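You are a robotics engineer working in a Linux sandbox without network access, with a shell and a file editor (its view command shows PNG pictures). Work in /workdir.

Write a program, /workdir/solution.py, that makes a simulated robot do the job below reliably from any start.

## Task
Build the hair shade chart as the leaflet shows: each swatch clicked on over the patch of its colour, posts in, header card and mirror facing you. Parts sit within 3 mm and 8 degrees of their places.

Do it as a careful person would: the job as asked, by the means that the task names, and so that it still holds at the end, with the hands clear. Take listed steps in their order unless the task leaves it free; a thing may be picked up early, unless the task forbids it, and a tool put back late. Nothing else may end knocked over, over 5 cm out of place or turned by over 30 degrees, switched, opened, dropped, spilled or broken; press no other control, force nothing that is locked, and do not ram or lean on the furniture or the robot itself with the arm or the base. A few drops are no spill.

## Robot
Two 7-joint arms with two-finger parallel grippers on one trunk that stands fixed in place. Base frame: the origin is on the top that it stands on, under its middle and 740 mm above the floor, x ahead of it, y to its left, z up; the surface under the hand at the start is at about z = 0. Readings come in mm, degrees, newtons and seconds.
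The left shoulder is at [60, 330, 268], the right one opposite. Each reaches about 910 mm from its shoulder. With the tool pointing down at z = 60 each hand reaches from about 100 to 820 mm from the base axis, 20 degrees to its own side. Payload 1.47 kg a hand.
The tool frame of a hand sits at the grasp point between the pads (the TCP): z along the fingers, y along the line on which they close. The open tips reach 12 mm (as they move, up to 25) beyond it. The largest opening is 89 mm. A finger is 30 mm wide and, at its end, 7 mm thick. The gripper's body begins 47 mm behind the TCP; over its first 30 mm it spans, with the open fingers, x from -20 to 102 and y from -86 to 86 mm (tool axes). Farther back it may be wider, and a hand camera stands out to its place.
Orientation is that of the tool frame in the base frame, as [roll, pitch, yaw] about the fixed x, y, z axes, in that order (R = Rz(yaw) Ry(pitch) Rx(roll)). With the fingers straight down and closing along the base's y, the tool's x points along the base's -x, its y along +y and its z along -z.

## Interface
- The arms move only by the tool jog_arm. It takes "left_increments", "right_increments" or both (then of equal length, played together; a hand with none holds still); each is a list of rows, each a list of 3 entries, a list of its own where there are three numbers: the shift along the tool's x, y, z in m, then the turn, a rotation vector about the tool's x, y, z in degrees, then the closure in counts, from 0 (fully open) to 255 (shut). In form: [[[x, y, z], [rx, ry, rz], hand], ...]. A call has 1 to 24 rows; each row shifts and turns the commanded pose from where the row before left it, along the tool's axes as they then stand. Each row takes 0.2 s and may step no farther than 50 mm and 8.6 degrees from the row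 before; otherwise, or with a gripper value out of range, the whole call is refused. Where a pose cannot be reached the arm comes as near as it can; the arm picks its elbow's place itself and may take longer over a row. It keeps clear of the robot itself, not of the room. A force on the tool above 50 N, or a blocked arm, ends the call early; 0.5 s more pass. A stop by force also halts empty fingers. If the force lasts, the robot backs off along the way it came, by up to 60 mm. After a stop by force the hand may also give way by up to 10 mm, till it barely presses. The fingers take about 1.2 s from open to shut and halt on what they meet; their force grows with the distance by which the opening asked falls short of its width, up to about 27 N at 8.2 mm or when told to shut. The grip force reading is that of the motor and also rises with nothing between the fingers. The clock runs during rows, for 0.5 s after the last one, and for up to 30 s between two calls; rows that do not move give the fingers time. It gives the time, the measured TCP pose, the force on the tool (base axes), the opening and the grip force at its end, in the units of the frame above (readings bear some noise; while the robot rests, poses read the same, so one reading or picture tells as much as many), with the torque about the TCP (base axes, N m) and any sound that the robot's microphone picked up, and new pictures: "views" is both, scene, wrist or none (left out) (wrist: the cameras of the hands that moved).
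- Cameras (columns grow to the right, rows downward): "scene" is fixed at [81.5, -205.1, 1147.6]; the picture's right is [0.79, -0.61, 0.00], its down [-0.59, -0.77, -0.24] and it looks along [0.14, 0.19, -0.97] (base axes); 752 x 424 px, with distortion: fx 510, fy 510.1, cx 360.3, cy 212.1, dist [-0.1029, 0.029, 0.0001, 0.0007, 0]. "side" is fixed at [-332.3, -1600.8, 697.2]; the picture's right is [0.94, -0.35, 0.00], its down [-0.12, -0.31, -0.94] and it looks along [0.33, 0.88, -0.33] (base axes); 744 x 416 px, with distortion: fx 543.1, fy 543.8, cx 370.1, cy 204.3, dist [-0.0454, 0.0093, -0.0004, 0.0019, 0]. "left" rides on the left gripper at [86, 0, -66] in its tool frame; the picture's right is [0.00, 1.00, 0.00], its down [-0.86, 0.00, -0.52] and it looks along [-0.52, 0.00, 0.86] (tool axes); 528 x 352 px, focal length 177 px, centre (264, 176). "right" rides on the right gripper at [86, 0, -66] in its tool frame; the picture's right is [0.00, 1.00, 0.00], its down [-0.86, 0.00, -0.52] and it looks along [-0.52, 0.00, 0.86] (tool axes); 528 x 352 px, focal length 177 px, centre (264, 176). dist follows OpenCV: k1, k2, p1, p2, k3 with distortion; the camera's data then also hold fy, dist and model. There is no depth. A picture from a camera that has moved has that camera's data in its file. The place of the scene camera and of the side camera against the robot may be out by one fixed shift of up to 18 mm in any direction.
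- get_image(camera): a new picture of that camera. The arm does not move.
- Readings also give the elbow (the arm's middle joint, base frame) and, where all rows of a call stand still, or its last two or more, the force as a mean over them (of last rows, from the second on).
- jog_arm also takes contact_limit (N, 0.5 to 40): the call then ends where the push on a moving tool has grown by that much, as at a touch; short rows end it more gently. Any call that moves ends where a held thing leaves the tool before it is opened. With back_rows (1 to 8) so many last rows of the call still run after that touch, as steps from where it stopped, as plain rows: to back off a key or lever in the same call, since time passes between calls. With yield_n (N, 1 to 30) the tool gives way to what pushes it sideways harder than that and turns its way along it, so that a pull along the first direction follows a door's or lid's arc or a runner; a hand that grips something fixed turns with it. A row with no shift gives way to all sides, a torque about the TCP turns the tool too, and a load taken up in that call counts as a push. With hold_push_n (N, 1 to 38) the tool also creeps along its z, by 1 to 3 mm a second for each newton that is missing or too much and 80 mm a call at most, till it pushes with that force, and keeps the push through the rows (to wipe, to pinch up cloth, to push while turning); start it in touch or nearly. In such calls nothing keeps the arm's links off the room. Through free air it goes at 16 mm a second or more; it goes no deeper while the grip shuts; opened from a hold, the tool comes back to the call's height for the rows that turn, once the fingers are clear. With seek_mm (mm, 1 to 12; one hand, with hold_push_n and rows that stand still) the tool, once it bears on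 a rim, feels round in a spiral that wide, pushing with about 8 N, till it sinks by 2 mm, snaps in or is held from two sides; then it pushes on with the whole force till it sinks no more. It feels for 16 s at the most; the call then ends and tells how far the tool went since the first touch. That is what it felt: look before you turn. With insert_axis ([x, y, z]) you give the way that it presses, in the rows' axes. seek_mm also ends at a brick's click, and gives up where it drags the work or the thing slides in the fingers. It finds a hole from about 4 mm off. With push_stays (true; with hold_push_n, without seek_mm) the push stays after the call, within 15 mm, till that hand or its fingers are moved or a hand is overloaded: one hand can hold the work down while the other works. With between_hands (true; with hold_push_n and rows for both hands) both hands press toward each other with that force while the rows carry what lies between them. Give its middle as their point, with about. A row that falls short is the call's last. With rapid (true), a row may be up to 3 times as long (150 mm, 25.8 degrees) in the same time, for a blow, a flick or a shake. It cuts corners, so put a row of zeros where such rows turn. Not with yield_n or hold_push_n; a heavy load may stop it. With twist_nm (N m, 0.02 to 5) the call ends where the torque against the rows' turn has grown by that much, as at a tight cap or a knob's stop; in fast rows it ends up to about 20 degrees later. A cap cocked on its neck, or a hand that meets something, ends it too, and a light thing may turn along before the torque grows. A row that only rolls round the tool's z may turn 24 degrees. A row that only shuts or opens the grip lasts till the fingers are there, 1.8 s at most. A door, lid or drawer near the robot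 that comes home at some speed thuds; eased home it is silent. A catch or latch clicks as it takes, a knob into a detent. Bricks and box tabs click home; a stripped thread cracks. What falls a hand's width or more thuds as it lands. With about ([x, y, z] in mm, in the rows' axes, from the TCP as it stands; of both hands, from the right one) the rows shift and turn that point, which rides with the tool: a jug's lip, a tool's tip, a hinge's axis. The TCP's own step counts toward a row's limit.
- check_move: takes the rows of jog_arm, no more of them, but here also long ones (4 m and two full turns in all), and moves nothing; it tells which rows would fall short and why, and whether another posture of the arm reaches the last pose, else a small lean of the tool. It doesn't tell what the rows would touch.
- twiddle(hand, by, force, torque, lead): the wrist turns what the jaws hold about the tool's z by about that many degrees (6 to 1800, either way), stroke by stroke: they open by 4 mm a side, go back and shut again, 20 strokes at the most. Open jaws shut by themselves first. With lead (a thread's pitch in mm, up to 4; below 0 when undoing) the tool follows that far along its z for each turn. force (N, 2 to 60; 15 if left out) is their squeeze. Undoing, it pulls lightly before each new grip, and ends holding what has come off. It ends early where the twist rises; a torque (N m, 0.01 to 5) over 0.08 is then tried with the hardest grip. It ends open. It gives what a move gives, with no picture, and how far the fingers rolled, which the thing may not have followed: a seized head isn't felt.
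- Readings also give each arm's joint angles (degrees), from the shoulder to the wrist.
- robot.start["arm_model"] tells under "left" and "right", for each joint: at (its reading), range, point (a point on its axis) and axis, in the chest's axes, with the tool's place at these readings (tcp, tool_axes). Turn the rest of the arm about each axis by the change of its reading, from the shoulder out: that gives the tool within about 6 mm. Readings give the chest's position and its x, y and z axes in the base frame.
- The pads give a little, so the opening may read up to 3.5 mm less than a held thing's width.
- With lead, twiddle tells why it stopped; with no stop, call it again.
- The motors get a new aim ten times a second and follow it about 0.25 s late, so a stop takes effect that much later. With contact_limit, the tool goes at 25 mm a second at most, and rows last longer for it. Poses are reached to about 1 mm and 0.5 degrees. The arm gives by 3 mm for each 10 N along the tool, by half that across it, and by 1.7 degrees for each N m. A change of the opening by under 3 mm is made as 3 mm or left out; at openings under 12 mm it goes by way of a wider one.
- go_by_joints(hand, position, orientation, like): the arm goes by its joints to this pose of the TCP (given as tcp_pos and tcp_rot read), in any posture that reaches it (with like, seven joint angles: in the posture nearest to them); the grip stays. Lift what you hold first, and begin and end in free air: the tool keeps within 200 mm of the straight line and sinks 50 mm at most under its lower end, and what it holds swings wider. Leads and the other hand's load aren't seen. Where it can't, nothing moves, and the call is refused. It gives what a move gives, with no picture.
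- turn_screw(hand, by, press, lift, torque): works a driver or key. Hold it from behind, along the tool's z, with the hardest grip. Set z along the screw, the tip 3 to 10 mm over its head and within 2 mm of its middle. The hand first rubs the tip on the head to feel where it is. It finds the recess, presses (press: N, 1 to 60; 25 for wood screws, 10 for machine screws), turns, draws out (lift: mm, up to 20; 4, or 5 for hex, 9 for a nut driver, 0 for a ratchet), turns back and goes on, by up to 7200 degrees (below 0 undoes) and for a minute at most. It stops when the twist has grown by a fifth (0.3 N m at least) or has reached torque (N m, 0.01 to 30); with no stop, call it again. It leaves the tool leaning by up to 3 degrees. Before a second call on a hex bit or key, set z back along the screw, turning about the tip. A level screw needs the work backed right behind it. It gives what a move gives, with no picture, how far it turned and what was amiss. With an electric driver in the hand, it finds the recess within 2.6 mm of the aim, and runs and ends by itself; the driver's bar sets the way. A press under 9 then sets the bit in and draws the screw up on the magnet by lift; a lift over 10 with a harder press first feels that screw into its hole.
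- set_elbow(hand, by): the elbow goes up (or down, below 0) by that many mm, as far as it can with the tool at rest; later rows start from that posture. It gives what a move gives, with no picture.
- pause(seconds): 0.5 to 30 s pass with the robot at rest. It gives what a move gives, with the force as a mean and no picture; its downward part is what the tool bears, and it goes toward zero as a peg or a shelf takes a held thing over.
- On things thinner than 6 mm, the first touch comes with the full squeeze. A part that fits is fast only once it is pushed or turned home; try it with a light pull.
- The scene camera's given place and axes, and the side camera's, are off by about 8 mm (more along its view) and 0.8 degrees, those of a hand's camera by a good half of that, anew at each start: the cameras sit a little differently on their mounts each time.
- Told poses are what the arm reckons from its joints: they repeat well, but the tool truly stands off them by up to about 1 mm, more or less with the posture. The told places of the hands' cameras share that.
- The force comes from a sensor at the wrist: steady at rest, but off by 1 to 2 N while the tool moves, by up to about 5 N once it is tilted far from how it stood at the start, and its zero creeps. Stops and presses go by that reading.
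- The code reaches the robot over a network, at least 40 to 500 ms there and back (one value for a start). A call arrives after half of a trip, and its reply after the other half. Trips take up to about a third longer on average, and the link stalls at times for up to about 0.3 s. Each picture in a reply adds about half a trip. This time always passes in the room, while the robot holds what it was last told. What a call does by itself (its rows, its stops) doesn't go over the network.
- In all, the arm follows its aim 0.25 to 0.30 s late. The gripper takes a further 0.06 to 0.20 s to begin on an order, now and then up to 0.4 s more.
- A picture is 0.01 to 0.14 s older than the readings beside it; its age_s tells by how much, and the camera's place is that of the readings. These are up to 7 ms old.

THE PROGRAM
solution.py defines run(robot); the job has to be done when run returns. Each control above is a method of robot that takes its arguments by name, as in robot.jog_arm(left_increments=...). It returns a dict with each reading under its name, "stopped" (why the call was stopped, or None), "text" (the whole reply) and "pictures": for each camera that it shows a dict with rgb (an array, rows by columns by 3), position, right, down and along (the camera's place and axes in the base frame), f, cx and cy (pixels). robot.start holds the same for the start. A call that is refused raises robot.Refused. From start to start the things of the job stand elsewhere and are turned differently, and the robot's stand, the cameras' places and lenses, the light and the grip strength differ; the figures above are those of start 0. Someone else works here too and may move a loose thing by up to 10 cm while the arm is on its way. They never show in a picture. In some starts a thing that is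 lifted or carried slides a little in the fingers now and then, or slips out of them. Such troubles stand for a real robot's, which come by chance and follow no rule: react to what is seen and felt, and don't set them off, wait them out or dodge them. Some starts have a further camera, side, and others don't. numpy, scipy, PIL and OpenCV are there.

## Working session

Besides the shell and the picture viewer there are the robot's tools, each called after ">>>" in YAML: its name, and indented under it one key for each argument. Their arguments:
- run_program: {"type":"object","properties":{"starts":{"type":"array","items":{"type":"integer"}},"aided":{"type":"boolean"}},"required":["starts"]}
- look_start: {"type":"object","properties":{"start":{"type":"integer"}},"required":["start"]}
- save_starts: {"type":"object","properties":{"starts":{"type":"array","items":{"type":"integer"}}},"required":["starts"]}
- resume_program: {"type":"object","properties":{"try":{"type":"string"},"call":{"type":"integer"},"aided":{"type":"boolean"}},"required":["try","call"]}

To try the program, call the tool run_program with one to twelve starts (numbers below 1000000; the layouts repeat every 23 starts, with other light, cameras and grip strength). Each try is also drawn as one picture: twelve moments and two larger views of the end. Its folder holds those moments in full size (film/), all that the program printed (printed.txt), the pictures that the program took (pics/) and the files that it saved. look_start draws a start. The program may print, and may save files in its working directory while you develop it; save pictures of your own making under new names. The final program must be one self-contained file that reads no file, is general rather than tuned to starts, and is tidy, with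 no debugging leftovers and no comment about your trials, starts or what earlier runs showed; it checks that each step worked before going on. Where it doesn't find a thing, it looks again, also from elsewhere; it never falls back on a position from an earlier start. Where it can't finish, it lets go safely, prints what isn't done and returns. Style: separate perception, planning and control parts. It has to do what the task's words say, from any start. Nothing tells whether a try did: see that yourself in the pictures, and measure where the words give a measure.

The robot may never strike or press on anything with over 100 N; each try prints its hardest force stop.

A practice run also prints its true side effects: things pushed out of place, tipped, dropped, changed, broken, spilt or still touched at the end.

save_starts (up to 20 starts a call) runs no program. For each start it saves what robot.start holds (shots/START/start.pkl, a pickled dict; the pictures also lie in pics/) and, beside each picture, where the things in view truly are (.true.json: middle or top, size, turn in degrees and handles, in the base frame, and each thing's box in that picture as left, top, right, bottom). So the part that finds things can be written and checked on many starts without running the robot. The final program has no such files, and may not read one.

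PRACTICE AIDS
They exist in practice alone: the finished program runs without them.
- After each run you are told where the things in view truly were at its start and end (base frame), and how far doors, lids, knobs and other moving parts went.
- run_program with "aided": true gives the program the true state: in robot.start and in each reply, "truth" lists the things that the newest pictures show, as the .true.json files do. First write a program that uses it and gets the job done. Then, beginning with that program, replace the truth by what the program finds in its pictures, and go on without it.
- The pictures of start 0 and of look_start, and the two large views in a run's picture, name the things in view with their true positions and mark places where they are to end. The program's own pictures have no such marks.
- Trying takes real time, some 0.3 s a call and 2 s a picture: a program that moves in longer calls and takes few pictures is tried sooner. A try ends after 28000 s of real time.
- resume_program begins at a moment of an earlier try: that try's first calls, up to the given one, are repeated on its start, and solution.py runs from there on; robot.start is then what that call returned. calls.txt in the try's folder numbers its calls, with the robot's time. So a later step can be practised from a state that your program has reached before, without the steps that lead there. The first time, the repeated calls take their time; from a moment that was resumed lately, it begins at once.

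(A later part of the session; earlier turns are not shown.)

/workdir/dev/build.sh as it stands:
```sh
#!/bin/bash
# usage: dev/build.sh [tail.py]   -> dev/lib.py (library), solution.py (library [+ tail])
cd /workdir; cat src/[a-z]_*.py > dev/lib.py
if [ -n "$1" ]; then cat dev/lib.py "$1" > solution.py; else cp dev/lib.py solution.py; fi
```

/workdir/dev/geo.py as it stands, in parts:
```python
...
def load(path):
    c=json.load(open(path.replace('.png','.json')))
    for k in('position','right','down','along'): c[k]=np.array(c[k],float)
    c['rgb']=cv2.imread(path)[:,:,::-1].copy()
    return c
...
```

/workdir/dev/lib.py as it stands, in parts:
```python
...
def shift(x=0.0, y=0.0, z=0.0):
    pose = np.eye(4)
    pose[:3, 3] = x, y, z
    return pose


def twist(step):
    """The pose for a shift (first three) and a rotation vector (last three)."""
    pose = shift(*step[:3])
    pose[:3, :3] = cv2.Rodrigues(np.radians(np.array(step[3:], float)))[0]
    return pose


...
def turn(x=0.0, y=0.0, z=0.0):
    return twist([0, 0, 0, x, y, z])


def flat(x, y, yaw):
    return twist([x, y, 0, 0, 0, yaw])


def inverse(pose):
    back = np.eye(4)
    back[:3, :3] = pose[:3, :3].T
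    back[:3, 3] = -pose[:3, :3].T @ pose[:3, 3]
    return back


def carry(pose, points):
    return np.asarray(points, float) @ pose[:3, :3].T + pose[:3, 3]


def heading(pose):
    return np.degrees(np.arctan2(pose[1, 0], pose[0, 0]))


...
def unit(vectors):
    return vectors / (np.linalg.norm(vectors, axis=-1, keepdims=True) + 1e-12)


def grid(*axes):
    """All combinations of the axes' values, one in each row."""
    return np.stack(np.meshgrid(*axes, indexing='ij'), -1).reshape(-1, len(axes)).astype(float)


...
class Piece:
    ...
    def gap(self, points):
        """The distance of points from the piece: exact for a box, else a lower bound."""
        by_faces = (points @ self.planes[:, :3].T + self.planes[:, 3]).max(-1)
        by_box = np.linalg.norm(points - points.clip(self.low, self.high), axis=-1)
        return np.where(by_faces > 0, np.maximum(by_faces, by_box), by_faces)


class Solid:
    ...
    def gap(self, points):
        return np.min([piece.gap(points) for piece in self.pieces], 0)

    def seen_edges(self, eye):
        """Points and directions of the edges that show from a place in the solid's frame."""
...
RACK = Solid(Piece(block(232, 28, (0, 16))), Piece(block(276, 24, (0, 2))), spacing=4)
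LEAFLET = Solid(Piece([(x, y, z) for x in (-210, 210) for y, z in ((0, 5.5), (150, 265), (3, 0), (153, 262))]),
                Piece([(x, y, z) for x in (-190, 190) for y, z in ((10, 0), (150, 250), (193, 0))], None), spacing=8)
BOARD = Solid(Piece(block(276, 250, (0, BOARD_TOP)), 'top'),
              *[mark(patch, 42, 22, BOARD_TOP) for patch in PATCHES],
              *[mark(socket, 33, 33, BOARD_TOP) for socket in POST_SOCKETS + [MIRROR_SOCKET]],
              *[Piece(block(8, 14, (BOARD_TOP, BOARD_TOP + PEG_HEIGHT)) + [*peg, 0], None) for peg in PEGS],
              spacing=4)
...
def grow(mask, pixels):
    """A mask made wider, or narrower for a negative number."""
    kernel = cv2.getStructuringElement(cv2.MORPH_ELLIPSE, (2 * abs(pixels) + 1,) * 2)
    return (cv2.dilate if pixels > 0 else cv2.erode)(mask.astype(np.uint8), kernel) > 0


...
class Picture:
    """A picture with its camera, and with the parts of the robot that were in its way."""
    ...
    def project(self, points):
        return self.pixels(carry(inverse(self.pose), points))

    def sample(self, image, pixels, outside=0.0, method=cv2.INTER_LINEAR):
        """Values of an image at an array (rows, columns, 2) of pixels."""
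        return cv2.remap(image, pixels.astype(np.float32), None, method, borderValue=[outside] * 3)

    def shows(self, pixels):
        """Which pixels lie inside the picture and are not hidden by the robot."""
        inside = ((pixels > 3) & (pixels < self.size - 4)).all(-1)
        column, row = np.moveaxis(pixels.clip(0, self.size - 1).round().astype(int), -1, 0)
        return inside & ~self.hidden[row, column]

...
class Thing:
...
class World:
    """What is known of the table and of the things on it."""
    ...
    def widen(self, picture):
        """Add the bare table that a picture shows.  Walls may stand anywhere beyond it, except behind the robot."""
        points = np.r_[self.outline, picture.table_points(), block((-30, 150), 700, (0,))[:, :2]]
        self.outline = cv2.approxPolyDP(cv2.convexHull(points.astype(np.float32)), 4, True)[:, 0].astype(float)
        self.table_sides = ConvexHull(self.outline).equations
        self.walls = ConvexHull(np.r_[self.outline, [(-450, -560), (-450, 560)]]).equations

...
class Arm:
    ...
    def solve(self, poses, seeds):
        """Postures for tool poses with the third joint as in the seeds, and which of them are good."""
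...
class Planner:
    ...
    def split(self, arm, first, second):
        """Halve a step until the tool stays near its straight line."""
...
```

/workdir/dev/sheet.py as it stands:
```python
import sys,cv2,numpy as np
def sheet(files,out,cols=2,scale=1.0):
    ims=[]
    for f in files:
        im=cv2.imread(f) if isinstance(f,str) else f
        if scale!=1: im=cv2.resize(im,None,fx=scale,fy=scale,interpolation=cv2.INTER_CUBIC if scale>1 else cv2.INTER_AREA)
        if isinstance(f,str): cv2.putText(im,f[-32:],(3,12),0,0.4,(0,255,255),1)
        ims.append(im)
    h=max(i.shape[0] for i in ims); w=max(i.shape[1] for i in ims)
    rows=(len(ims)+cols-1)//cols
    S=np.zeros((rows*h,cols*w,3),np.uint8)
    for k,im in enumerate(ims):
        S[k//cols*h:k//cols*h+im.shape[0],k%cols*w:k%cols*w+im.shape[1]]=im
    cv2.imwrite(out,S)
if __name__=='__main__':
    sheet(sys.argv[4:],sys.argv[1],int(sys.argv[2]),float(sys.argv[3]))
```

>>> run_program:
  starts: [0,2,11,12]

```text
start 0: the program ran to its end; ended at 67 s after 34 calls; force stops 0; side effects: none; picture: runs/011_start0/film.png
truly, at the start (base frame, mm): grooved post middle [225.0, -215.0, 52.0], turned -11.0 degrees; grooved post middle [461.0, -350.0, 52.0], turned -124.0 degrees; header card middle [465.0, 310.0, 47.0], turned -90.0 degrees; small mirror middle [589.0, -289.0, 47.0], turned 21.0 degrees; black hair swatch middle [472.0, -456.0, 9.0], turned -130.0 degrees; brown hair swatch middle [329.0, 352.0, 9.0], turned -166.0 degrees; gold hair swatch middle [441.0, -236.0, 9.0], turned 128.0 degrees; silver hair swatch middle [88.0, 68.0, 9.0], turned -16.0 degrees; purple hair swatch middle [266.0, -268.0, 9.0], turned 89.0 degrees; red hair swatch middle [70.0,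 209.0, 9.0], turned 39.0 degrees; orange hair swatch middle [377.0, 209.0, 9.0], turned -136.0 degrees; pink hair swatch middle [300.0, -369.0, 9.0], turned 99.0 degrees; leaflet middle [652.0, 20.0, 133.0], turned -93.0 degrees; sealed tint gloves carton middle [680.0, -550.0, 45.0], turned -82.0 degrees
truly, at the end (base frame, mm): grooved post middle [225.0, -215.0, 52.0], turned -11.0 degrees; grooved post middle [461.0, -350.0, 52.0], turned -124.0 degrees; header card middle [465.0, 310.0, 47.0], turned -90.0 degrees; small mirror middle [589.0, -289.0, 47.0], turned 21.0 degrees; black hair swatch middle [472.0, -456.0, 9.0], turned -130.0 degrees; brown hair swatch middle [329.0, 352.0, 9.0], turned -166.0 degrees; gold hair swatch middle [441.0, -236.0, 9.0], turned 128.0 degrees; silver hair swatch middle [88.0, 68.0, 9.0], turned -16.0 degrees; purple hair swatch middle [266.0, -268.0, 9.0], turned 89.0 degrees; red hair swatch middle [70.0, 209.0, 9.0], turned 39.0 degrees; orange hair swatch middle [377.0, 209.0, 9.0], turned -136.0 degrees; pink hair swatch middle [300.0, -369.0, 9.0], turned 99.0 degrees; leaflet middle [652.0, 20.0, 133.0], turned -93.0 degrees
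left [ 500. -150.  420.] 526 [ 56.  20.   0.  76. -11.  77.  58.] [ 1. -0. -1. -0.  0.  0. -0.] 11.7
left [200. 150. 420.] 367 [  34.  -30.    0.  126.    7.   95. -146.] [ 1. -0. -1.  0. -1. -0.  1.] 17.0
right [ 350. -450.  420.] 274 [ -4. -50.   0. 141. -11.  82.  57.] [-1. -0.  0. -0.  1. -0. -1.] 19.4
left [350. 450. 420.] 258 [ -3. -50.   0. 141. -11.  82.  57.] [-1. -0.  1.  0.  1. -0. -1.] 24.6
left [650. 150. 420.] 150 [21.  4.  0. 98. -5. 66. 22.] [-4.  0.  4. -0. -0.  0.  0.] 27.1
right [ 200. -450.  420.] 111 [ -3. -55.   0. 140. -12. 100. 116.] [-0.  0.  0.  0.  0. -0. -0.] 29.6
left [ 50.   0. 420.] 91 [  71.  -25.    0.  123.   12.   86. -110.] [-2. -0.  2. -0.  0.  0. -0.] 33.4
right [ 650. -300.  420.] 64 [  4.  -2.   0. 106.  -1.  64.   4.] [ 1.  0. -1.  0.  0. -0. -0.] 36.9
left [200. 450. 420.] 58 [ -3. -55.   0. 140. -12. 100. 116.] [-0. -0.  0.  0.  0. -0. -0.] 42.6
right [ 50. 150. 420.] 34 [  77.    3.    0.   96.   13.   84. -105.] [-12.   0.  13.  -0.  -1.   0.   0.] 50.5
left [650. 300. 420.] 31 [  4.  -2.   0. 105.  -1.  64.   4.] [ 4. -0. -4.  0. -0. -0.  0.] 60.9
right [ 350. -450.  420.] 25 [ -2. -24.   0. 122. -12.  88. 119.] [-2. -0.  2.  0.  0. -0. -1.] 64.5
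right [ 200. -300.  420.] 17 [ 35. -45.   0. 135.  -6. 102. 154.] [ 2. -0. -1.  0. -1. -0.  1.] 66.6

start 2: the program ran to its end; ended at 61 s after 32 calls; force stops 0; side effects: none; picture: runs/011_start2/film.png
truly, at the start (base frame, mm): grooved post middle [313.0, -41.0, 52.0], turned 36.0 degrees; grooved post middle [308.0, -223.0, 52.0], turned -92.0 degrees; header card middle [689.0, 315.0, 47.0], turned -135.0 degrees; small mirror middle [91.0, -92.0, 47.0], turned -168.0 degrees; black hair swatch middle [33.0, 203.0, 9.0], turned 116.0 degrees; brown hair swatch middle [575.0, 385.0, 9.0], turned 18.0 degrees; gold hair swatch middle [10.0, -209.0, 9.0], turned -61.0 degrees; silver hair swatch middle [475.0, 445.0, 9.0], turned 13.0 degrees; purple hair swatch middle [245.0, 322.0, 9.0], turned 154.0 degrees; red hair swatch middle [580.0, 480.0, 9.0], turned 65.0 degrees; orange hair swatch middle [380.0, 440.0, 9.0], turned 63.0 degrees; pink hair swatch middle [214.0, -178.0, 9.0], turned -163.0 degrees; leaflet middle [615.0, -1.0, 133.0], turned -134.0 degrees
truly, at the end (base frame, mm): grooved post middle [313.0, -41.0, 52.0], turned 36.0 degrees; grooved post middle [308.0, -223.0, 52.0], turned -92.0 degrees; header card middle [689.0, 315.0, 47.0], turned -135.0 degrees; small mirror middle [91.0, -92.0, 47.0], turned -168.0 degrees; black hair swatch middle [33.0, 203.0, 9.0], turned 116.0 degrees; brown hair swatch middle [575.0, 385.0, 9.0], turned 18.0 degrees; gold hair swatch middle [10.0, -209.0, 9.0], turned -61.0 degrees; silver hair swatch middle [475.0, 445.0, 9.0], turned 13.0 degrees; purple hair swatch middle [245.0, 322.0, 9.0], turned 154.0 degrees; red hair swatch middle [580.0, 480.0, 9.0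], turned 65.0 degrees; orange hair swatch middle [380.0, 440.0, 9.0], turned 63.0 degrees; pink hair swatch middle [214.0, -178.0, 9.0], turned -163.0 degrees; sealed tint gloves carton middle [233.0, -446.0, 45.0], turned -127.0 degrees
left [500. 300. 420.] 519 [  5. -31.   0. 132.  -1.  66.   6.] [-1. -0.  0.  0.  0. -0. -0.] 6.8
left [ 200. -150.  420.] 390 [ 62. -11.   0. 113.  12.  71. -61.] [-3. -0.  2.  0.  0. -0. -1.] 15.7
left [650. 450. 420.] 283 [-14.   1.   0. 102.   4.  64. -15.] [ 14.   0. -14.  -0.   0.   0.  -0.] 19.1
left [ 50.   0. 420.] 206 [  71.  -25.    0.  123.   12.   86. -110.] [-1. -0.  1. -0.  0.  0. -0.] 23.8
left [ 500. -150.  420.] 97 [ 45.  11.   0.  90.   4.  67. -16.] [ 3. -0. -4.  0.  1. -0. -1.] 28.2
left [650. 600. 420.] 62 [-30.  12.   0.  88.   7.  69. -32.] [ 2.  0. -2. -0.  1.  0. -1.] 32.0
right [200. 300. 420.] 52 [ 69.  17.   0.  81.  11.  75. -53.] [-2. -0.  2.  0. -1. -0.  1.] 39.6
left [ 200. -300.  420.] 44 [ 69.  17.   0.  81.  11.  74. -53.] [-2.  0.  2. -0. -1.  0.  0.] 50.0
left [ 50. 150. 420.] 36 [  79.  -36.    0.  129.    4.   99. -160.] [-0. -0. -0.  0. -0.  0. -0.] 55.6
left [  50. -150.  420.] 19 [  77.    3.    0.   96.   13.   84. -105.] [-3.  0.  3. -0. -0.  0. -0.] 59.9

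start 11: the program ran to its end; ended at 49 s after 31 calls; force stops 0; side effects: none; picture: runs/011_start11/film.png
truly, at the start (base frame, mm): grooved post middle [168.0, -6.0, 52.0], turned 134.0 degrees; grooved post middle [472.0, 11.0, 52.0], turned -27.0 degrees; header card middle [465.0, 510.0, 47.0], turned -90.0 degrees; small mirror middle [543.0, -89.0, 47.0], turned -39.0 degrees; black hair swatch middle [174.0, -191.0, 9.0], turned -166.0 degrees; brown hair swatch middle [86.0, 458.0, 9.0], turned 171.0 degrees; gold hair swatch middle [134.0, 109.0, 9.0], turned 138.0 degrees; silver hair swatch middle [278.0, 500.0, 9.0], turned -122.0 degrees; purple hair swatch middle [432.0, -185.0, 9.0], turned -106.0 degrees; red hair swatch middle [89.0, 589.0, 9.0], turned -79.0 degrees; orange hair swatch middle [361.0, 584.0, 9.0], turned -174.0 degrees; pink hair swatch middle [267.0, -22.0, 9.0], turned 35.0 degrees; leaflet middle [615.0, 225.0, 133.0], turned -92.0 degrees
truly, at the end (base frame, mm): grooved post middle [168.0, -6.0, 52.0], turned 134.0 degrees; grooved post middle [472.0, 11.0, 52.0], turned -27.0 degrees; header card middle [465.0, 510.0, 47.0], turned -90.0 degrees; small mirror middle [543.0, -89.0, 47.0], turned -39.0 degrees; black hair swatch middle [174.0, -191.0, 9.0], turned -166.0 degrees; brown hair swatch middle [86.0, 458.0, 9.0], turned 171.0 degrees; gold hair swatch middle [134.0, 109.0, 9.0], turned 138.0 degrees; silver hair swatch middle [278.0, 500.0, 9.0], turned -122.0 degrees; purple hair swatch middle [432.0, -185.0, 9.0], turned -106.0 degrees; red hair swatch middle [89.0, 589.0, 9.0], turned -79.0 degrees; orange hair swatch middle [361.0, 584.0, 9.0], turned -174.0 degrees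; pink hair swatch middle [267.0, -22.0, 9.0], turned 35.0 degrees
left [500. 300. 420.] 519 [  5. -31.   0. 132.  -1.  67.   6.] [-0. -0.  0.  0.  0. -0. -0.] 5.0
left [ 350. -150.  420.] 423 [ 47.   7.   0.  93.  13.  77. -76.] [-0. -0.  1.  0. -0. -0. -0.] 10.9
left [350. 600. 420.] 341 [-36. -39.   0. 137.  -6.  71.  25.] [ 1. -0. -0.  0. -1.  0.  1.] 16.3
right [ 200. -150.  420.] 224 [  8. -31.  35. 120.  12.  98. 157.] [-1. -1.  1.  0.  0.  0. -1.] 20.3
left [200. 750. 420.] 160 [-58. -21.   0. 122. -12.  73.  65.] [ 2.  0. -2. -0. -1.  0.  0.] 22.0
left [650. 450. 420.] 109 [-14.   1.   0. 102.   4.  65. -15.] [-10.  -0.  10.   0.  -0.   0.  -0.] 25.4
right [ 500. -300.  420.] 87 [ 20. -15.   0. 116. -13.  77.  82.] [-0. -0.  0.  0.  0. -0. -0.] 27.8
right [ 50.   0. 420.] 71 [  71.  -25.    0.  123.   12.   86. -110.] [-0. -0. -0.  0. -0.  0.  0.] 32.5
left [650. 300. 420.] 33 [  4.  -2.   0. 106.  -1.  64.   4.] [-19.  -0.  18.  -0.   1.   0.  -1.] 34.1
right [ 50. 150. 420.] 28 [  77.    3.    0.   96.   13.   84. -105.] [-4.  0.  4. -0. -0. -0.  0.] 40.9
left [  50. -150.  420.] 19 [106.   4.   0.  95. -13.  85. 107.] [-4. -0.  5.  0. -0. -0.  0.] 48.5
trouble go_by_joints was refused: it found no way there; nothing moved

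start 12: the program ran to its end; ended at 77 s after 35 calls; force stops 0; side effects: none; picture: runs/011_start12/film.png
truly, at the start (base frame, mm): grooved post middle [381.0, -136.0, 52.0], turned -80.0 degrees; grooved post middle [346.0, -276.0, 52.0], turned 27.0 degrees; header card middle [415.0, 460.0, 47.0], turned -90.0 degrees; small mirror middle [243.0, -230.0, 47.0], turned 134.0 degrees; black hair swatch middle [20.0, -117.0, 9.0], turned 22.0 degrees; brown hair swatch middle [227.0, 390.0, 9.0], turned 133.0 degrees; gold hair swatch middle [300.0, -100.0, 9.0], turned -179.0 degrees; purple hair swatch middle [437.0, -270.0, 9.0], turned -49.0 degrees; red hair swatch middle [206.0, 593.0, 9.0], turned 68.0 degrees; orange hair swatch middle [32.0, 214.0, 9.0], turned 120.0 degrees; pink hair swatch middle [327.0, -387.0, 9.0], turned -77.0 degrees; leaflet middle [593.0, 164.0, 133.0], turned -84.0 degrees
truly, at the end (base frame, mm): grooved post middle [381.0, -136.0, 52.0], turned -80.0 degrees; grooved post middle [346.0, -276.0, 52.0], turned 27.0 degrees; header card middle [415.0, 460.0, 47.0], turned -90.0 degrees; small mirror middle [243.0, -230.0, 47.0], turned 134.0 degrees; black hair swatch middle [20.0, -117.0, 9.0], turned 22.0 degrees; brown hair swatch middle [227.0, 390.0, 9.0], turned 133.0 degrees; gold hair swatch middle [300.0, -100.0, 9.0], turned -179.0 degrees; silver hair swatch middle [32.0, 434.0, 9.0], turned -20.0 degrees; purple hair swatch middle [437.0, -270.0, 9.0], turned -49.0 degrees; red hair swatch middle [206.0, 593.0, 9.0], turned 68.0 degrees; orange hair swatch middle [32.0, 214.0, 9.0], turned 120.0 degrees; pink hair swatch middle [327.0, -387.0, 9.0], turned -77.0 degrees
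left [500. 300. 420.] 520 [  5. -32.   0. 132.  -1.  67.   6.] [ 1.  0. -0. -0. -0.  0.  0.] 6.3
left [ 200. -150.  420.] 428 [ 62. -11.   0. 113.  12.  71. -61.] [-2.  0.  2. -0.  0.  0. -0.] 13.1
left [350. 450. 420.] 309 [ -33.  -11.    0.  110.    6.   93. -153.] [-0. -0.  0.  0. -0. -0.  0.] 18.5
right [ 350. -300.  420.] 252 [ 31. -42.   0. 136. -13.  87.  92.] [-3.  0.  2. -0.  1. -0. -1.] 21.8
left [ 50. 450. 420.] 146 [-45. -62.   0. 142. -10. 109. 133.] [-2. -0.  1.  0.  1. -0. -2.] 29.8
right [ 50.   0. 420.] 113 [  71.  -25.    0.  123.   12.   86. -110.] [ 1. -0. -0.  0. -0. -0.  0.] 35.2
right [ 350. -450.  420.] 75 [ -4. -50.   0. 141. -11.  82.  57.] [-1.  0.  1. -0.  1. -0. -1.] 40.0
right [ 650. -150.  420.] 47 [21.  4.  0. 98. -5. 66. 22.] [-3. -0.  4.  0. -1. -0.  1.] 43.4
right [ 50. 150. 420.] 29 [  77.    3.    0.   96.   13.   84. -105.] [-4.  0.  4.  0. -0. -0.  0.] 53.6
left [  50. -150.  420.] 24 [106.   4.   0.  95. -13.  85. 107.] [-4.  0.  4. -0. -0.  0.  0.] 62.9
left [350. 600. 420.] 25 [-25. -18.   0. 118. -13.  81.  97.] [ 0.  0. -0. -0. -0. -0. -0.] 72.2
right [ 200. -450.  420.] 18 [ -3. -55.   0. 140. -12. 100. 116.] [-0.  0.  0. -0.  0. -0. -0.] 76.0
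```

```bash
cd /workdir
cat > src/c_search.py <<'E'


# ---- fitting a solid's edges ------------------------------------------------

def find_edges(picture, seen, along, reach):
    """For edge points in a camera's frame: their normals, how far along these an edge lies, and its strength."""
    pixels = picture.pixels(seen)
    tangents = unit(picture.pixels(seen + 0.5 * along) - pixels)
    normals = tangents[:, ::-1] * [-1, 1]
    steps = np.arange(-reach - 1, reach + 1.01, 0.25)
    across = pixels[:, None] + steps[:, None] * normals[:, None]
    profiles = sum(picture.sample(picture.rgb, across + aside * tangents[:, None], method=cv2.INTER_CUBIC)
                   for aside in (-0.8, 0, 0.8)) / 3
    slopes, steps = np.linalg.norm(profiles[:, 6:] - profiles[:, :-6], axis=2), steps[4:-4]
    before, middle, after = slopes[:, :-2], slopes[:, 1:-1], slopes[:, 2:]
    peaks = np.where((middle > before) & (middle >= after), middle, 0)
    best = np.arange(len(seen)), (np.sqrt(peaks) * np.exp(-0.7 * (steps / reach) ** 2)).argmax(1)
    between = (before - after)[best] / np.minimum((before - 2 * middle + after)[best], -1e-6)
    return normals, steps[best[1]] + between.clip(-1, 1) / 8, peaks[best]


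def fit_edges(solid, pictures, placing, spread, reaches, others=()):
    """Fit some numbers so that a solid's edges lie on those in the pictures.

    placing(numbers, picture) is the solid's pose in the picture's camera frame,
    spread tells how far each number may be from zero, and reaches how many pixels
    away edges are sought in each round.  Edges under the other things are left
    out.  Gives the numbers and the share of the edges that were met.
    """
    spread = np.asarray(spread, float)
    numbers, free, met = np.zeros(len(spread)), np.flatnonzero(spread), 0.0
    covers = [grow(picture.cover([carry(thing.pose, piece.corners) for thing in others for piece in thing.solid.pieces]), 3)
              for picture in pictures]
    for reach in reaches:
        effects, misses, strengths = [], [], []
        for picture, cover in zip(pictures, covers):
            pose = placing(numbers, picture)
            points, along = solid.seen_edges(inverse(pose)[:3, 3])
            shown = picture.shows(picture.pixels(carry(pose, points)), cover)
            if shown.any():
                points, seen = points[shown], carry(pose, points[shown])
                normals, miss, strength = find_edges(picture, seen, along[shown] @ pose[:3, :3].T, reach)
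                nudged = [carry(placing(numbers + 0.01 * nudge, picture), points) for nudge in np.eye(len(spread))[free]]
                effects.append(((picture.pixels(np.array(nudged)) - picture.pixels(seen)) * normals).sum(-1).T / 0.01)
                misses.append(miss)
                strengths.append(strength)
        if sum(map(len, misses)) < 12:
            return numbers, 0.0
        effect, miss, clear = np.concatenate(effects), np.concatenate(misses), np.concatenate(strengths) > 9
        step, stiffness = np.zeros(len(free)), spread[free] ** -2.0
        for _ in range(6):
            weights = clear / (1 + ((miss - effect @ step) / max(0.4, reach / 4)) ** 2)
            step = np.linalg.solve(effect.T @ (effect * weights[:, None]) + np.diag(stiffness),
                                   effect.T @ (weights * miss) - stiffness * numbers[free])
        numbers[free] += step
        met = (clear & (np.abs(miss - effect @ step) < 0.8)).mean()
    return numbers, met


SLIDING = (8, 8, 0, 0, 0, 8)  # how a thing on a level face may be off: x, y, z and turns about them
ROUGH, FINE = (5, 4, 3, 2, 1.5, 1.5), (2.5, 2, 1.5, 1.5)


def refine(solid, pose, pictures, spread=SLIDING, reaches=ROUGH, frame=None, others=()):
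    """A better pose, moved within a frame (else about the solid's middle), and the share of edges met."""
    frame = shift(*carry(pose, solid.middle)) if frame is None else frame
    within = inverse(frame) @ pose
    numbers, met = fit_edges(solid, pictures, lambda numbers, picture: inverse(picture.pose) @ frame @ twist(numbers) @ within,
                             spread, reaches, others)
    return frame @ twist(numbers) @ within, met


# ---- searching the table ----------------------------------------------------

class Area:
    """A rectangle of the table, with what the pictures say about the space above it.

    Lines of sight that meet a known thing or miss the table say nothing.
    """

    def __init__(self, world, pictures, known, low, high, cell):
        self.cell, self.layers = cell, {}
        self.places = np.dstack(np.meshgrid(*[np.arange(start, end, cell) for start, end in zip(low, high)]))
        self.views = []
        for picture in pictures:
            ground = picture.ground(4)
            useful = (world.inside(ground) > 8) & (np.linalg.norm(ground - picture.eye[:2], axis=-1) < 2 * picture.eye[2])
            useful = cv2.resize(useful.astype(np.uint8), tuple(picture.size)) > 0
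            covered = picture.cover([carry(thing.pose, piece.corners) for thing in known for piece in thing.solid.pieces])
            foreign = cv2.GaussianBlur(picture.foreign, (0, 0), 0.8)
            useful &= ~picture.hidden & ~(grow(covered, 2) & (foreign > 0.1))
            self.views.append((picture, np.dstack([foreign, useful]).astype(np.float32)))

    def layer(self, height):
        """At a height: how foreign the pictures look on average, and in the picture where they look least so."""
        if height not in self.layers:
            points = np.dstack([self.places, np.full(self.places.shape[:2], height)])
            total, count, least = np.zeros((3, *points.shape[:2]), np.float32)
            least += 2
            for picture, image in self.views:
                foreign, useful = np.moveaxis(picture.sample(image, picture.project(points)), -1, 0)
                useful = useful > 0.9
                total, count = total + foreign * useful, count + useful
                least = np.where(useful, np.minimum(least, foreign), least)
            self.layers[height] = (total + 0.03) / (count + 0.1), np.where(count > 0, least, 0.3)
        return self.layers[height]

    def search(self, solid, rest, heights, yaws, count):
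        """The likeliest poses of a solid that rests on the table: filled inside, bare around."""
        half = int((solid.radius + 6 * self.cell) / self.cell)
        patch = grid(*[np.arange(-half, half + 1) * self.cell] * 2)[:, ::-1]
        rest = shift(*-carry(rest, solid.middle)[:2]) @ rest
        scores = np.zeros((len(yaws), *self.places.shape[:2]), np.float32)
        for height in heights:
            mean, least = self.layer(height)
            gaps = solid.gap(carry(inverse(rest), np.c_[patch, np.full(len(patch), height)]))
            gaps = gaps.reshape(2 * half + 1, -1).astype(np.float32) / self.cell
            for score, yaw in zip(scores, yaws):
                turned = cv2.warpAffine(gaps, cv2.getRotationMatrix2D((half, half), -yaw, 1), gaps.shape, borderValue=99)
                inside, around = (turned < 0.2).astype(np.float32), ((turned > 1) & (turned < 4)).astype(np.float32)
                score += cv2.filter2D(mean, -1, inside / inside.sum(), borderType=cv2.BORDER_CONSTANT) / len(heights)
                score -= cv2.filter2D(least, -1, around / around.sum(), borderType=cv2.BORDER_REPLICATE) / len(heights)
        found = []
        for _ in range(count):
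            turn_index, row, column = np.unravel_index(scores.argmax(), scores.shape)
            found.append((scores[turn_index, row, column], flat(*self.places[row, column], yaws[turn_index]) @ rest))
            scores[:, np.linalg.norm(self.places - self.places[row, column], axis=-1) < max(22, solid.radius / 2)] = -1
        return found
E
python - <<'E'
s=open('/workdir/src/c_picture.py').read()
s=s.replace('''    def shows(self, pixels):
        """Which pixels lie inside the picture and are not hidden by the robot."""''','''    def shows(self, pixels, cover=False):
        """Which pixels lie inside the picture, hidden neither by the robot nor by a mask."""''')
s=s.replace("return inside & ~self.hidden[row, column]","return inside & ~(self.hidden | cover)[row, column]")
open('/workdir/src/c_picture.py','w').write(s)
E
dev/build.sh; cat > dev/tlib.py <<'E'
import sys,pickle,json,glob,time,re; sys.path.insert(0,'/workdir/dev')
from lib import *
from sheet import sheet
np.set_printoptions(suppress=True,precision=2,linewidth=200)
def truth(s):
    th={}
    for f in glob.glob(f'/workdir/shots/{s%23}/pics/*.true.json'):
        for t in json.load(open(f))['things']: th[t['name']+str(t['centre'])]=t
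    if s%23==12: th['x']=dict(name='silver hair swatch',centre=[32,434,9],yaw=-20)
    out=[]
    for t in th.values():
        n=t['name']; T=flat(*t['centre'][:2],t['yaw'])
        if 'swatch' in n: out.append((n.split()[0],T@shift(y=24.5)))
        elif 'post' in n: out.append(('post',T))
        elif 'mirror' in n: out.append(('mirror',T@shift(y=-5.5)))
        elif 'card' in n: out.append(('card',T@shift(z=4)))
        elif 'leaflet' in n: out.append(('leaflet',T@shift(y=-96)))
        else: out.append(('carton',T))
    return out
def pics(run): return [Picture(*a) for a in pickle.load(open(f'/workdir/runs/{run}/pictures.pkl','rb'))]
def err(T,U,sym=360):
    d=inverse(U)@T; return np.r_[d[:3,3],(heading(d)+sym/2)%sym-sym/2].round(1)
def draw(p,things,S=2,gamma=.7):
    im=cv2.resize(((p.rgb[:,:,::-1]/255.)**gamma*255).astype(np.uint8),None,fx=S,fy=S,interpolation=cv2.INTER_CUBIC)
    for solid,pose in things:
        P,_=solid.seen_edges(carry(inverse(pose),p.eye)); uv=p.project(carry(pose,P)); uv=uv[p.shows(uv)]
        for u,v in (uv+.5)*S: im[int(v),int(u)]=(0,255,255)
    return im
E
cat > /tmp/z.py <<'E'
import sys; sys.path.insert(0,'dev')
from tlib import *
ims=[]
for s in (0,2,11,12):
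    t=time.time(); P=pics(f'011_start{s}'); w=World()
    for p in P: w.widen(p)
    P=P[1:]; T=truth(s); print('start',s,len(P),time.time()-t)
    A=Area(w,P,[],w.outline.min(0),w.outline.max(0),8)
    sc,b=A.search(BOARD,np.eye(4),(10,),np.arange(0,180,4),1)[0]
    fits=[refine(BOARD,b@turn(z=a),P,reaches=(8,6,4,3,2,2)) for a in(0,90,180,270)]
    print('board',sc,[round(m,2) for _,m in fits],time.time()-t); b=max(fits,key=lambda f:f[1])[0]; print(b[:2,3],heading(b))
    known=[Thing(BOARD,b)]
    A=Area(w,P,known,w.outline.min(0),w.outline.max(0),8)
    for sc,l in A.search(LEAFLET,np.eye(4),(8,),np.arange(0,360,4),1):
        U=dict(T)['leaflet']; fits=[refine(LEAFLET,l@shift(y=96)@turn(z=a)@shift(y=-96),P,(30,30,0,0,0,8),reaches=(14,10,8,6,4,3,2,2)) for a in(0,180)]
        print('leaflet',sc,err(l,U),[(err(f,U),round(m,2)) for f,m in fits],time.time()-t)
    known.append(Thing(LEAFLET,max(fits,key=lambda f:f[1])[0]))
    A=Area(w,P,known,w.outline.min(0),w.outline.max(0),5)
    for sc,r in A.search(RACK,np.eye(4),(10,),np.arange(0,180,3),2):
        U=dict(T)['card']; f,m=refine(RACK,r,P); print('rack',sc,err(r,U,180),err(f,U,180),round(m,2),time.time()-t)
    a,b=A.layer(10); ims.append((np.dstack([a,b,b])*255).astype(np.uint8).transpose(1,0,2)[::-1,::-1])
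sheet(ims,'v/a.png',2,2.5)
E
python /tmp/z.py
```

```text
start 0 15 0.687523603439331
board 0.97062874 [np.float64(0.39), np.float64(0.23), np.float64(0.66), np.float64(0.23)] 2.087860107421875
[336.75  -9.79] -90.0124183708124
leaflet 0.79044306 [-2.8  2.6  0.  -3. ] [(array([ 2.6, -0.2,  0. ,  0.9]), np.float64(0.58)), (array([ -9.6, 200. ,   0. , 176.6]), np.float64(0.23))] 2.491220235824585
rack 0.9350362 [ 2.4  1.9 -4.   0. ] [ 1.7 -1.3 -4.  -0. ] 0.53 2.809978723526001
rack 0.66740257 [-67.6   1.9  -4.    0. ] [-63.7  -0.6  -4.   -0.2] 0.38 2.8674633502960205
start 2 12 0.5104923248291016
board 0.95141685 [np.float64(0.32), np.float64(0.23), np.float64(0.35), np.float64(0.24)] 1.7109131813049316
[373.35 177.66] -135.78863087862504
leaflet 0.8879903 [  8.1 187.8   0.  178. ] [(array([ -6.2, 191.2,   0. , 179.7]), np.float64(0.38)), (array([ 0.3, -5.1,  0. ,  0.1]), np.float64(0.58))] 2.1382365226745605
rack 0.86116505 [ 8.4  7.4 -4.  -3. ] [ 1.7  6.9 -4.  -0.8] 0.48 2.5385851860046387
rack 0.630745 [-62.3   7.4  -4.   -3. ] [-64.    6.5  -4.   -0.4] 0.36 2.5891618728637695
start 11 13 0.5106234550476074
board 0.97435486 [np.float64(0.37), np.float64(0.28), np.float64(0.54), np.float64(0.26)] 1.7057044506072998
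[339.28 187.38] -90.04619183066306
leaflet 0.83833873 [  20.2  195.9    0.  -180. ] [(array([  8.5, 204.2,   0. , 179. ]), np.float64(0.33)), (array([ 5.5,  3.2,  0. , -0.1]), np.float64(0.74))] 2.0815439224243164
rack 0.9423925 [ 4.3  1.7 -4.   0. ] [ 6.5  3.6 -4.  -0.2] 0.55 2.3831393718719482
rack 0.67771983 [-65.7   1.7  -4.    0. ] [-61.6   5.2  -4.   -1.1] 0.47 2.4359230995178223
start 12 14 0.5491287708282471
board 0.9665496 [np.float64(0.34), np.float64(0.22), np.float64(0.56), np.float64(0.22)] 1.7020456790924072
[289.62 141.55] -90.0303280992437
leaflet 0.78555137 [ 1.1 11.1  0.  -0. ] [(array([1.6, 3.6, 0. , 1.5]), np.float64(0.49)), (array([   3.2,  196.5,    0. , -179.6]), np.float64(0.22))] 2.076260805130005
rack 0.91729736 [-4.1  6.7 -4.   0. ] [ 1.1  3.5 -4.   0.2] 0.64 2.378371000289917
rack 0.64485407 [65.9  1.7 -4.   0. ] [63.   4.2 -4.  -0.1] 0.53 2.433093786239624
```

View /workdir/v/a.png

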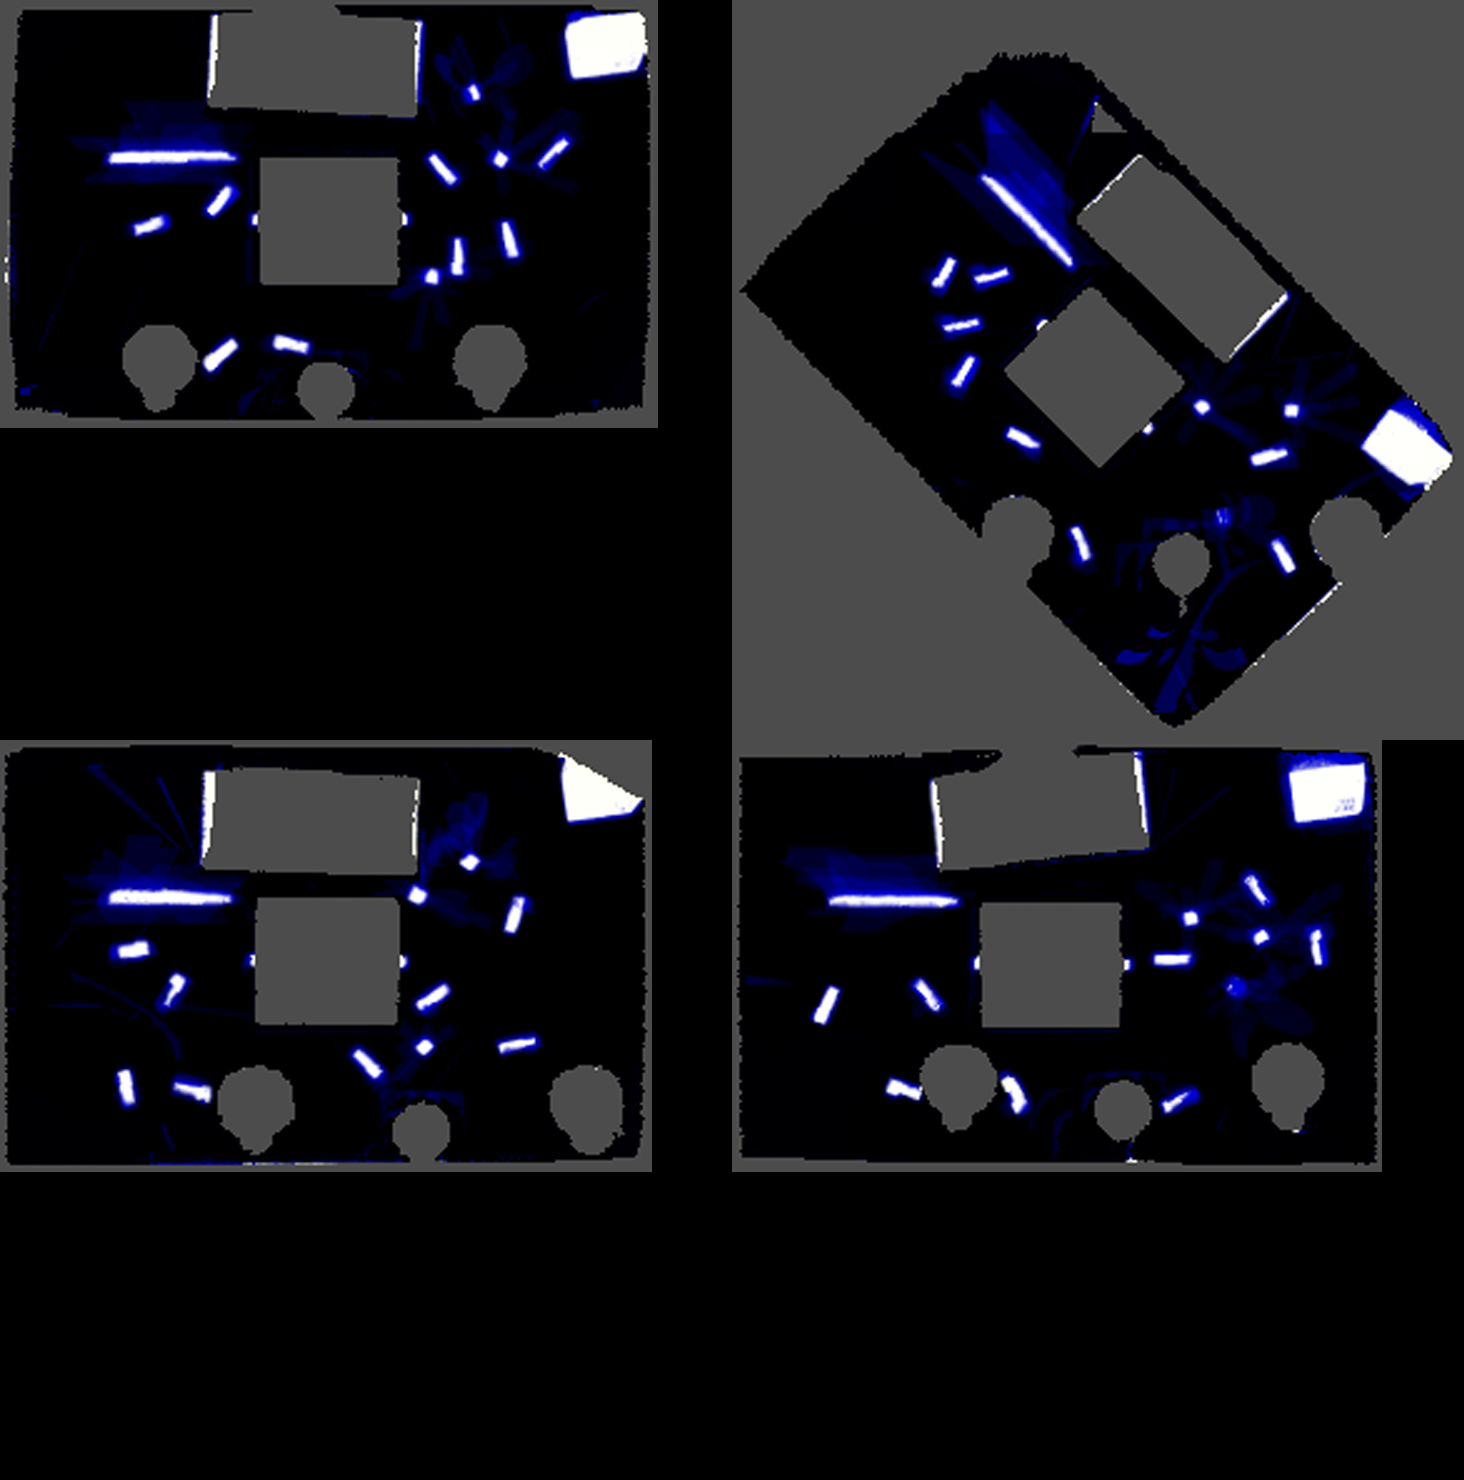

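```bash
cd /workdir; ls; ls src dev; wc -l src/*.py; cat dev/build.sh
```

```text
dev
pics
runs
shots
solution.py
src
start0
v
dev:
ba.py
base0.py
board.pkl
build.sh
cal0.pkl
ex.py
ex2.py
exbase.py
fake.py
geo.py
kin0.py
lib.py
m_arm.py
m_board.py
m_board2.py
m_parts.py
m_parts2.py
m_parts3.py
sheet.py
t_table.py
tail_survey.py
tlib.py

src:
a_head.py
b_shapes.py
c_picture.py
c_search.py
d_world.py
e_planning.py
f_planner.py
h_control.py
  165 src/a_head.py
   90 src/b_shapes.py
  127 src/c_picture.py
  128 src/c_search.py
   41 src/d_world.py
  110 src/e_planning.py
  128 src/f_planner.py
  115 src/h_control.py
  904 total
#!/bin/bash
# usage: dev/build.sh [tail.py]   -> dev/lib.py (library), solution.py (library [+ tail])
cd /workdir; cat src/[a-z]_*.py > dev/lib.py
if [ -n "$1" ]; then cat dev/lib.py "$1" > solution.py; else cp dev/lib.py solution.py; fi
```

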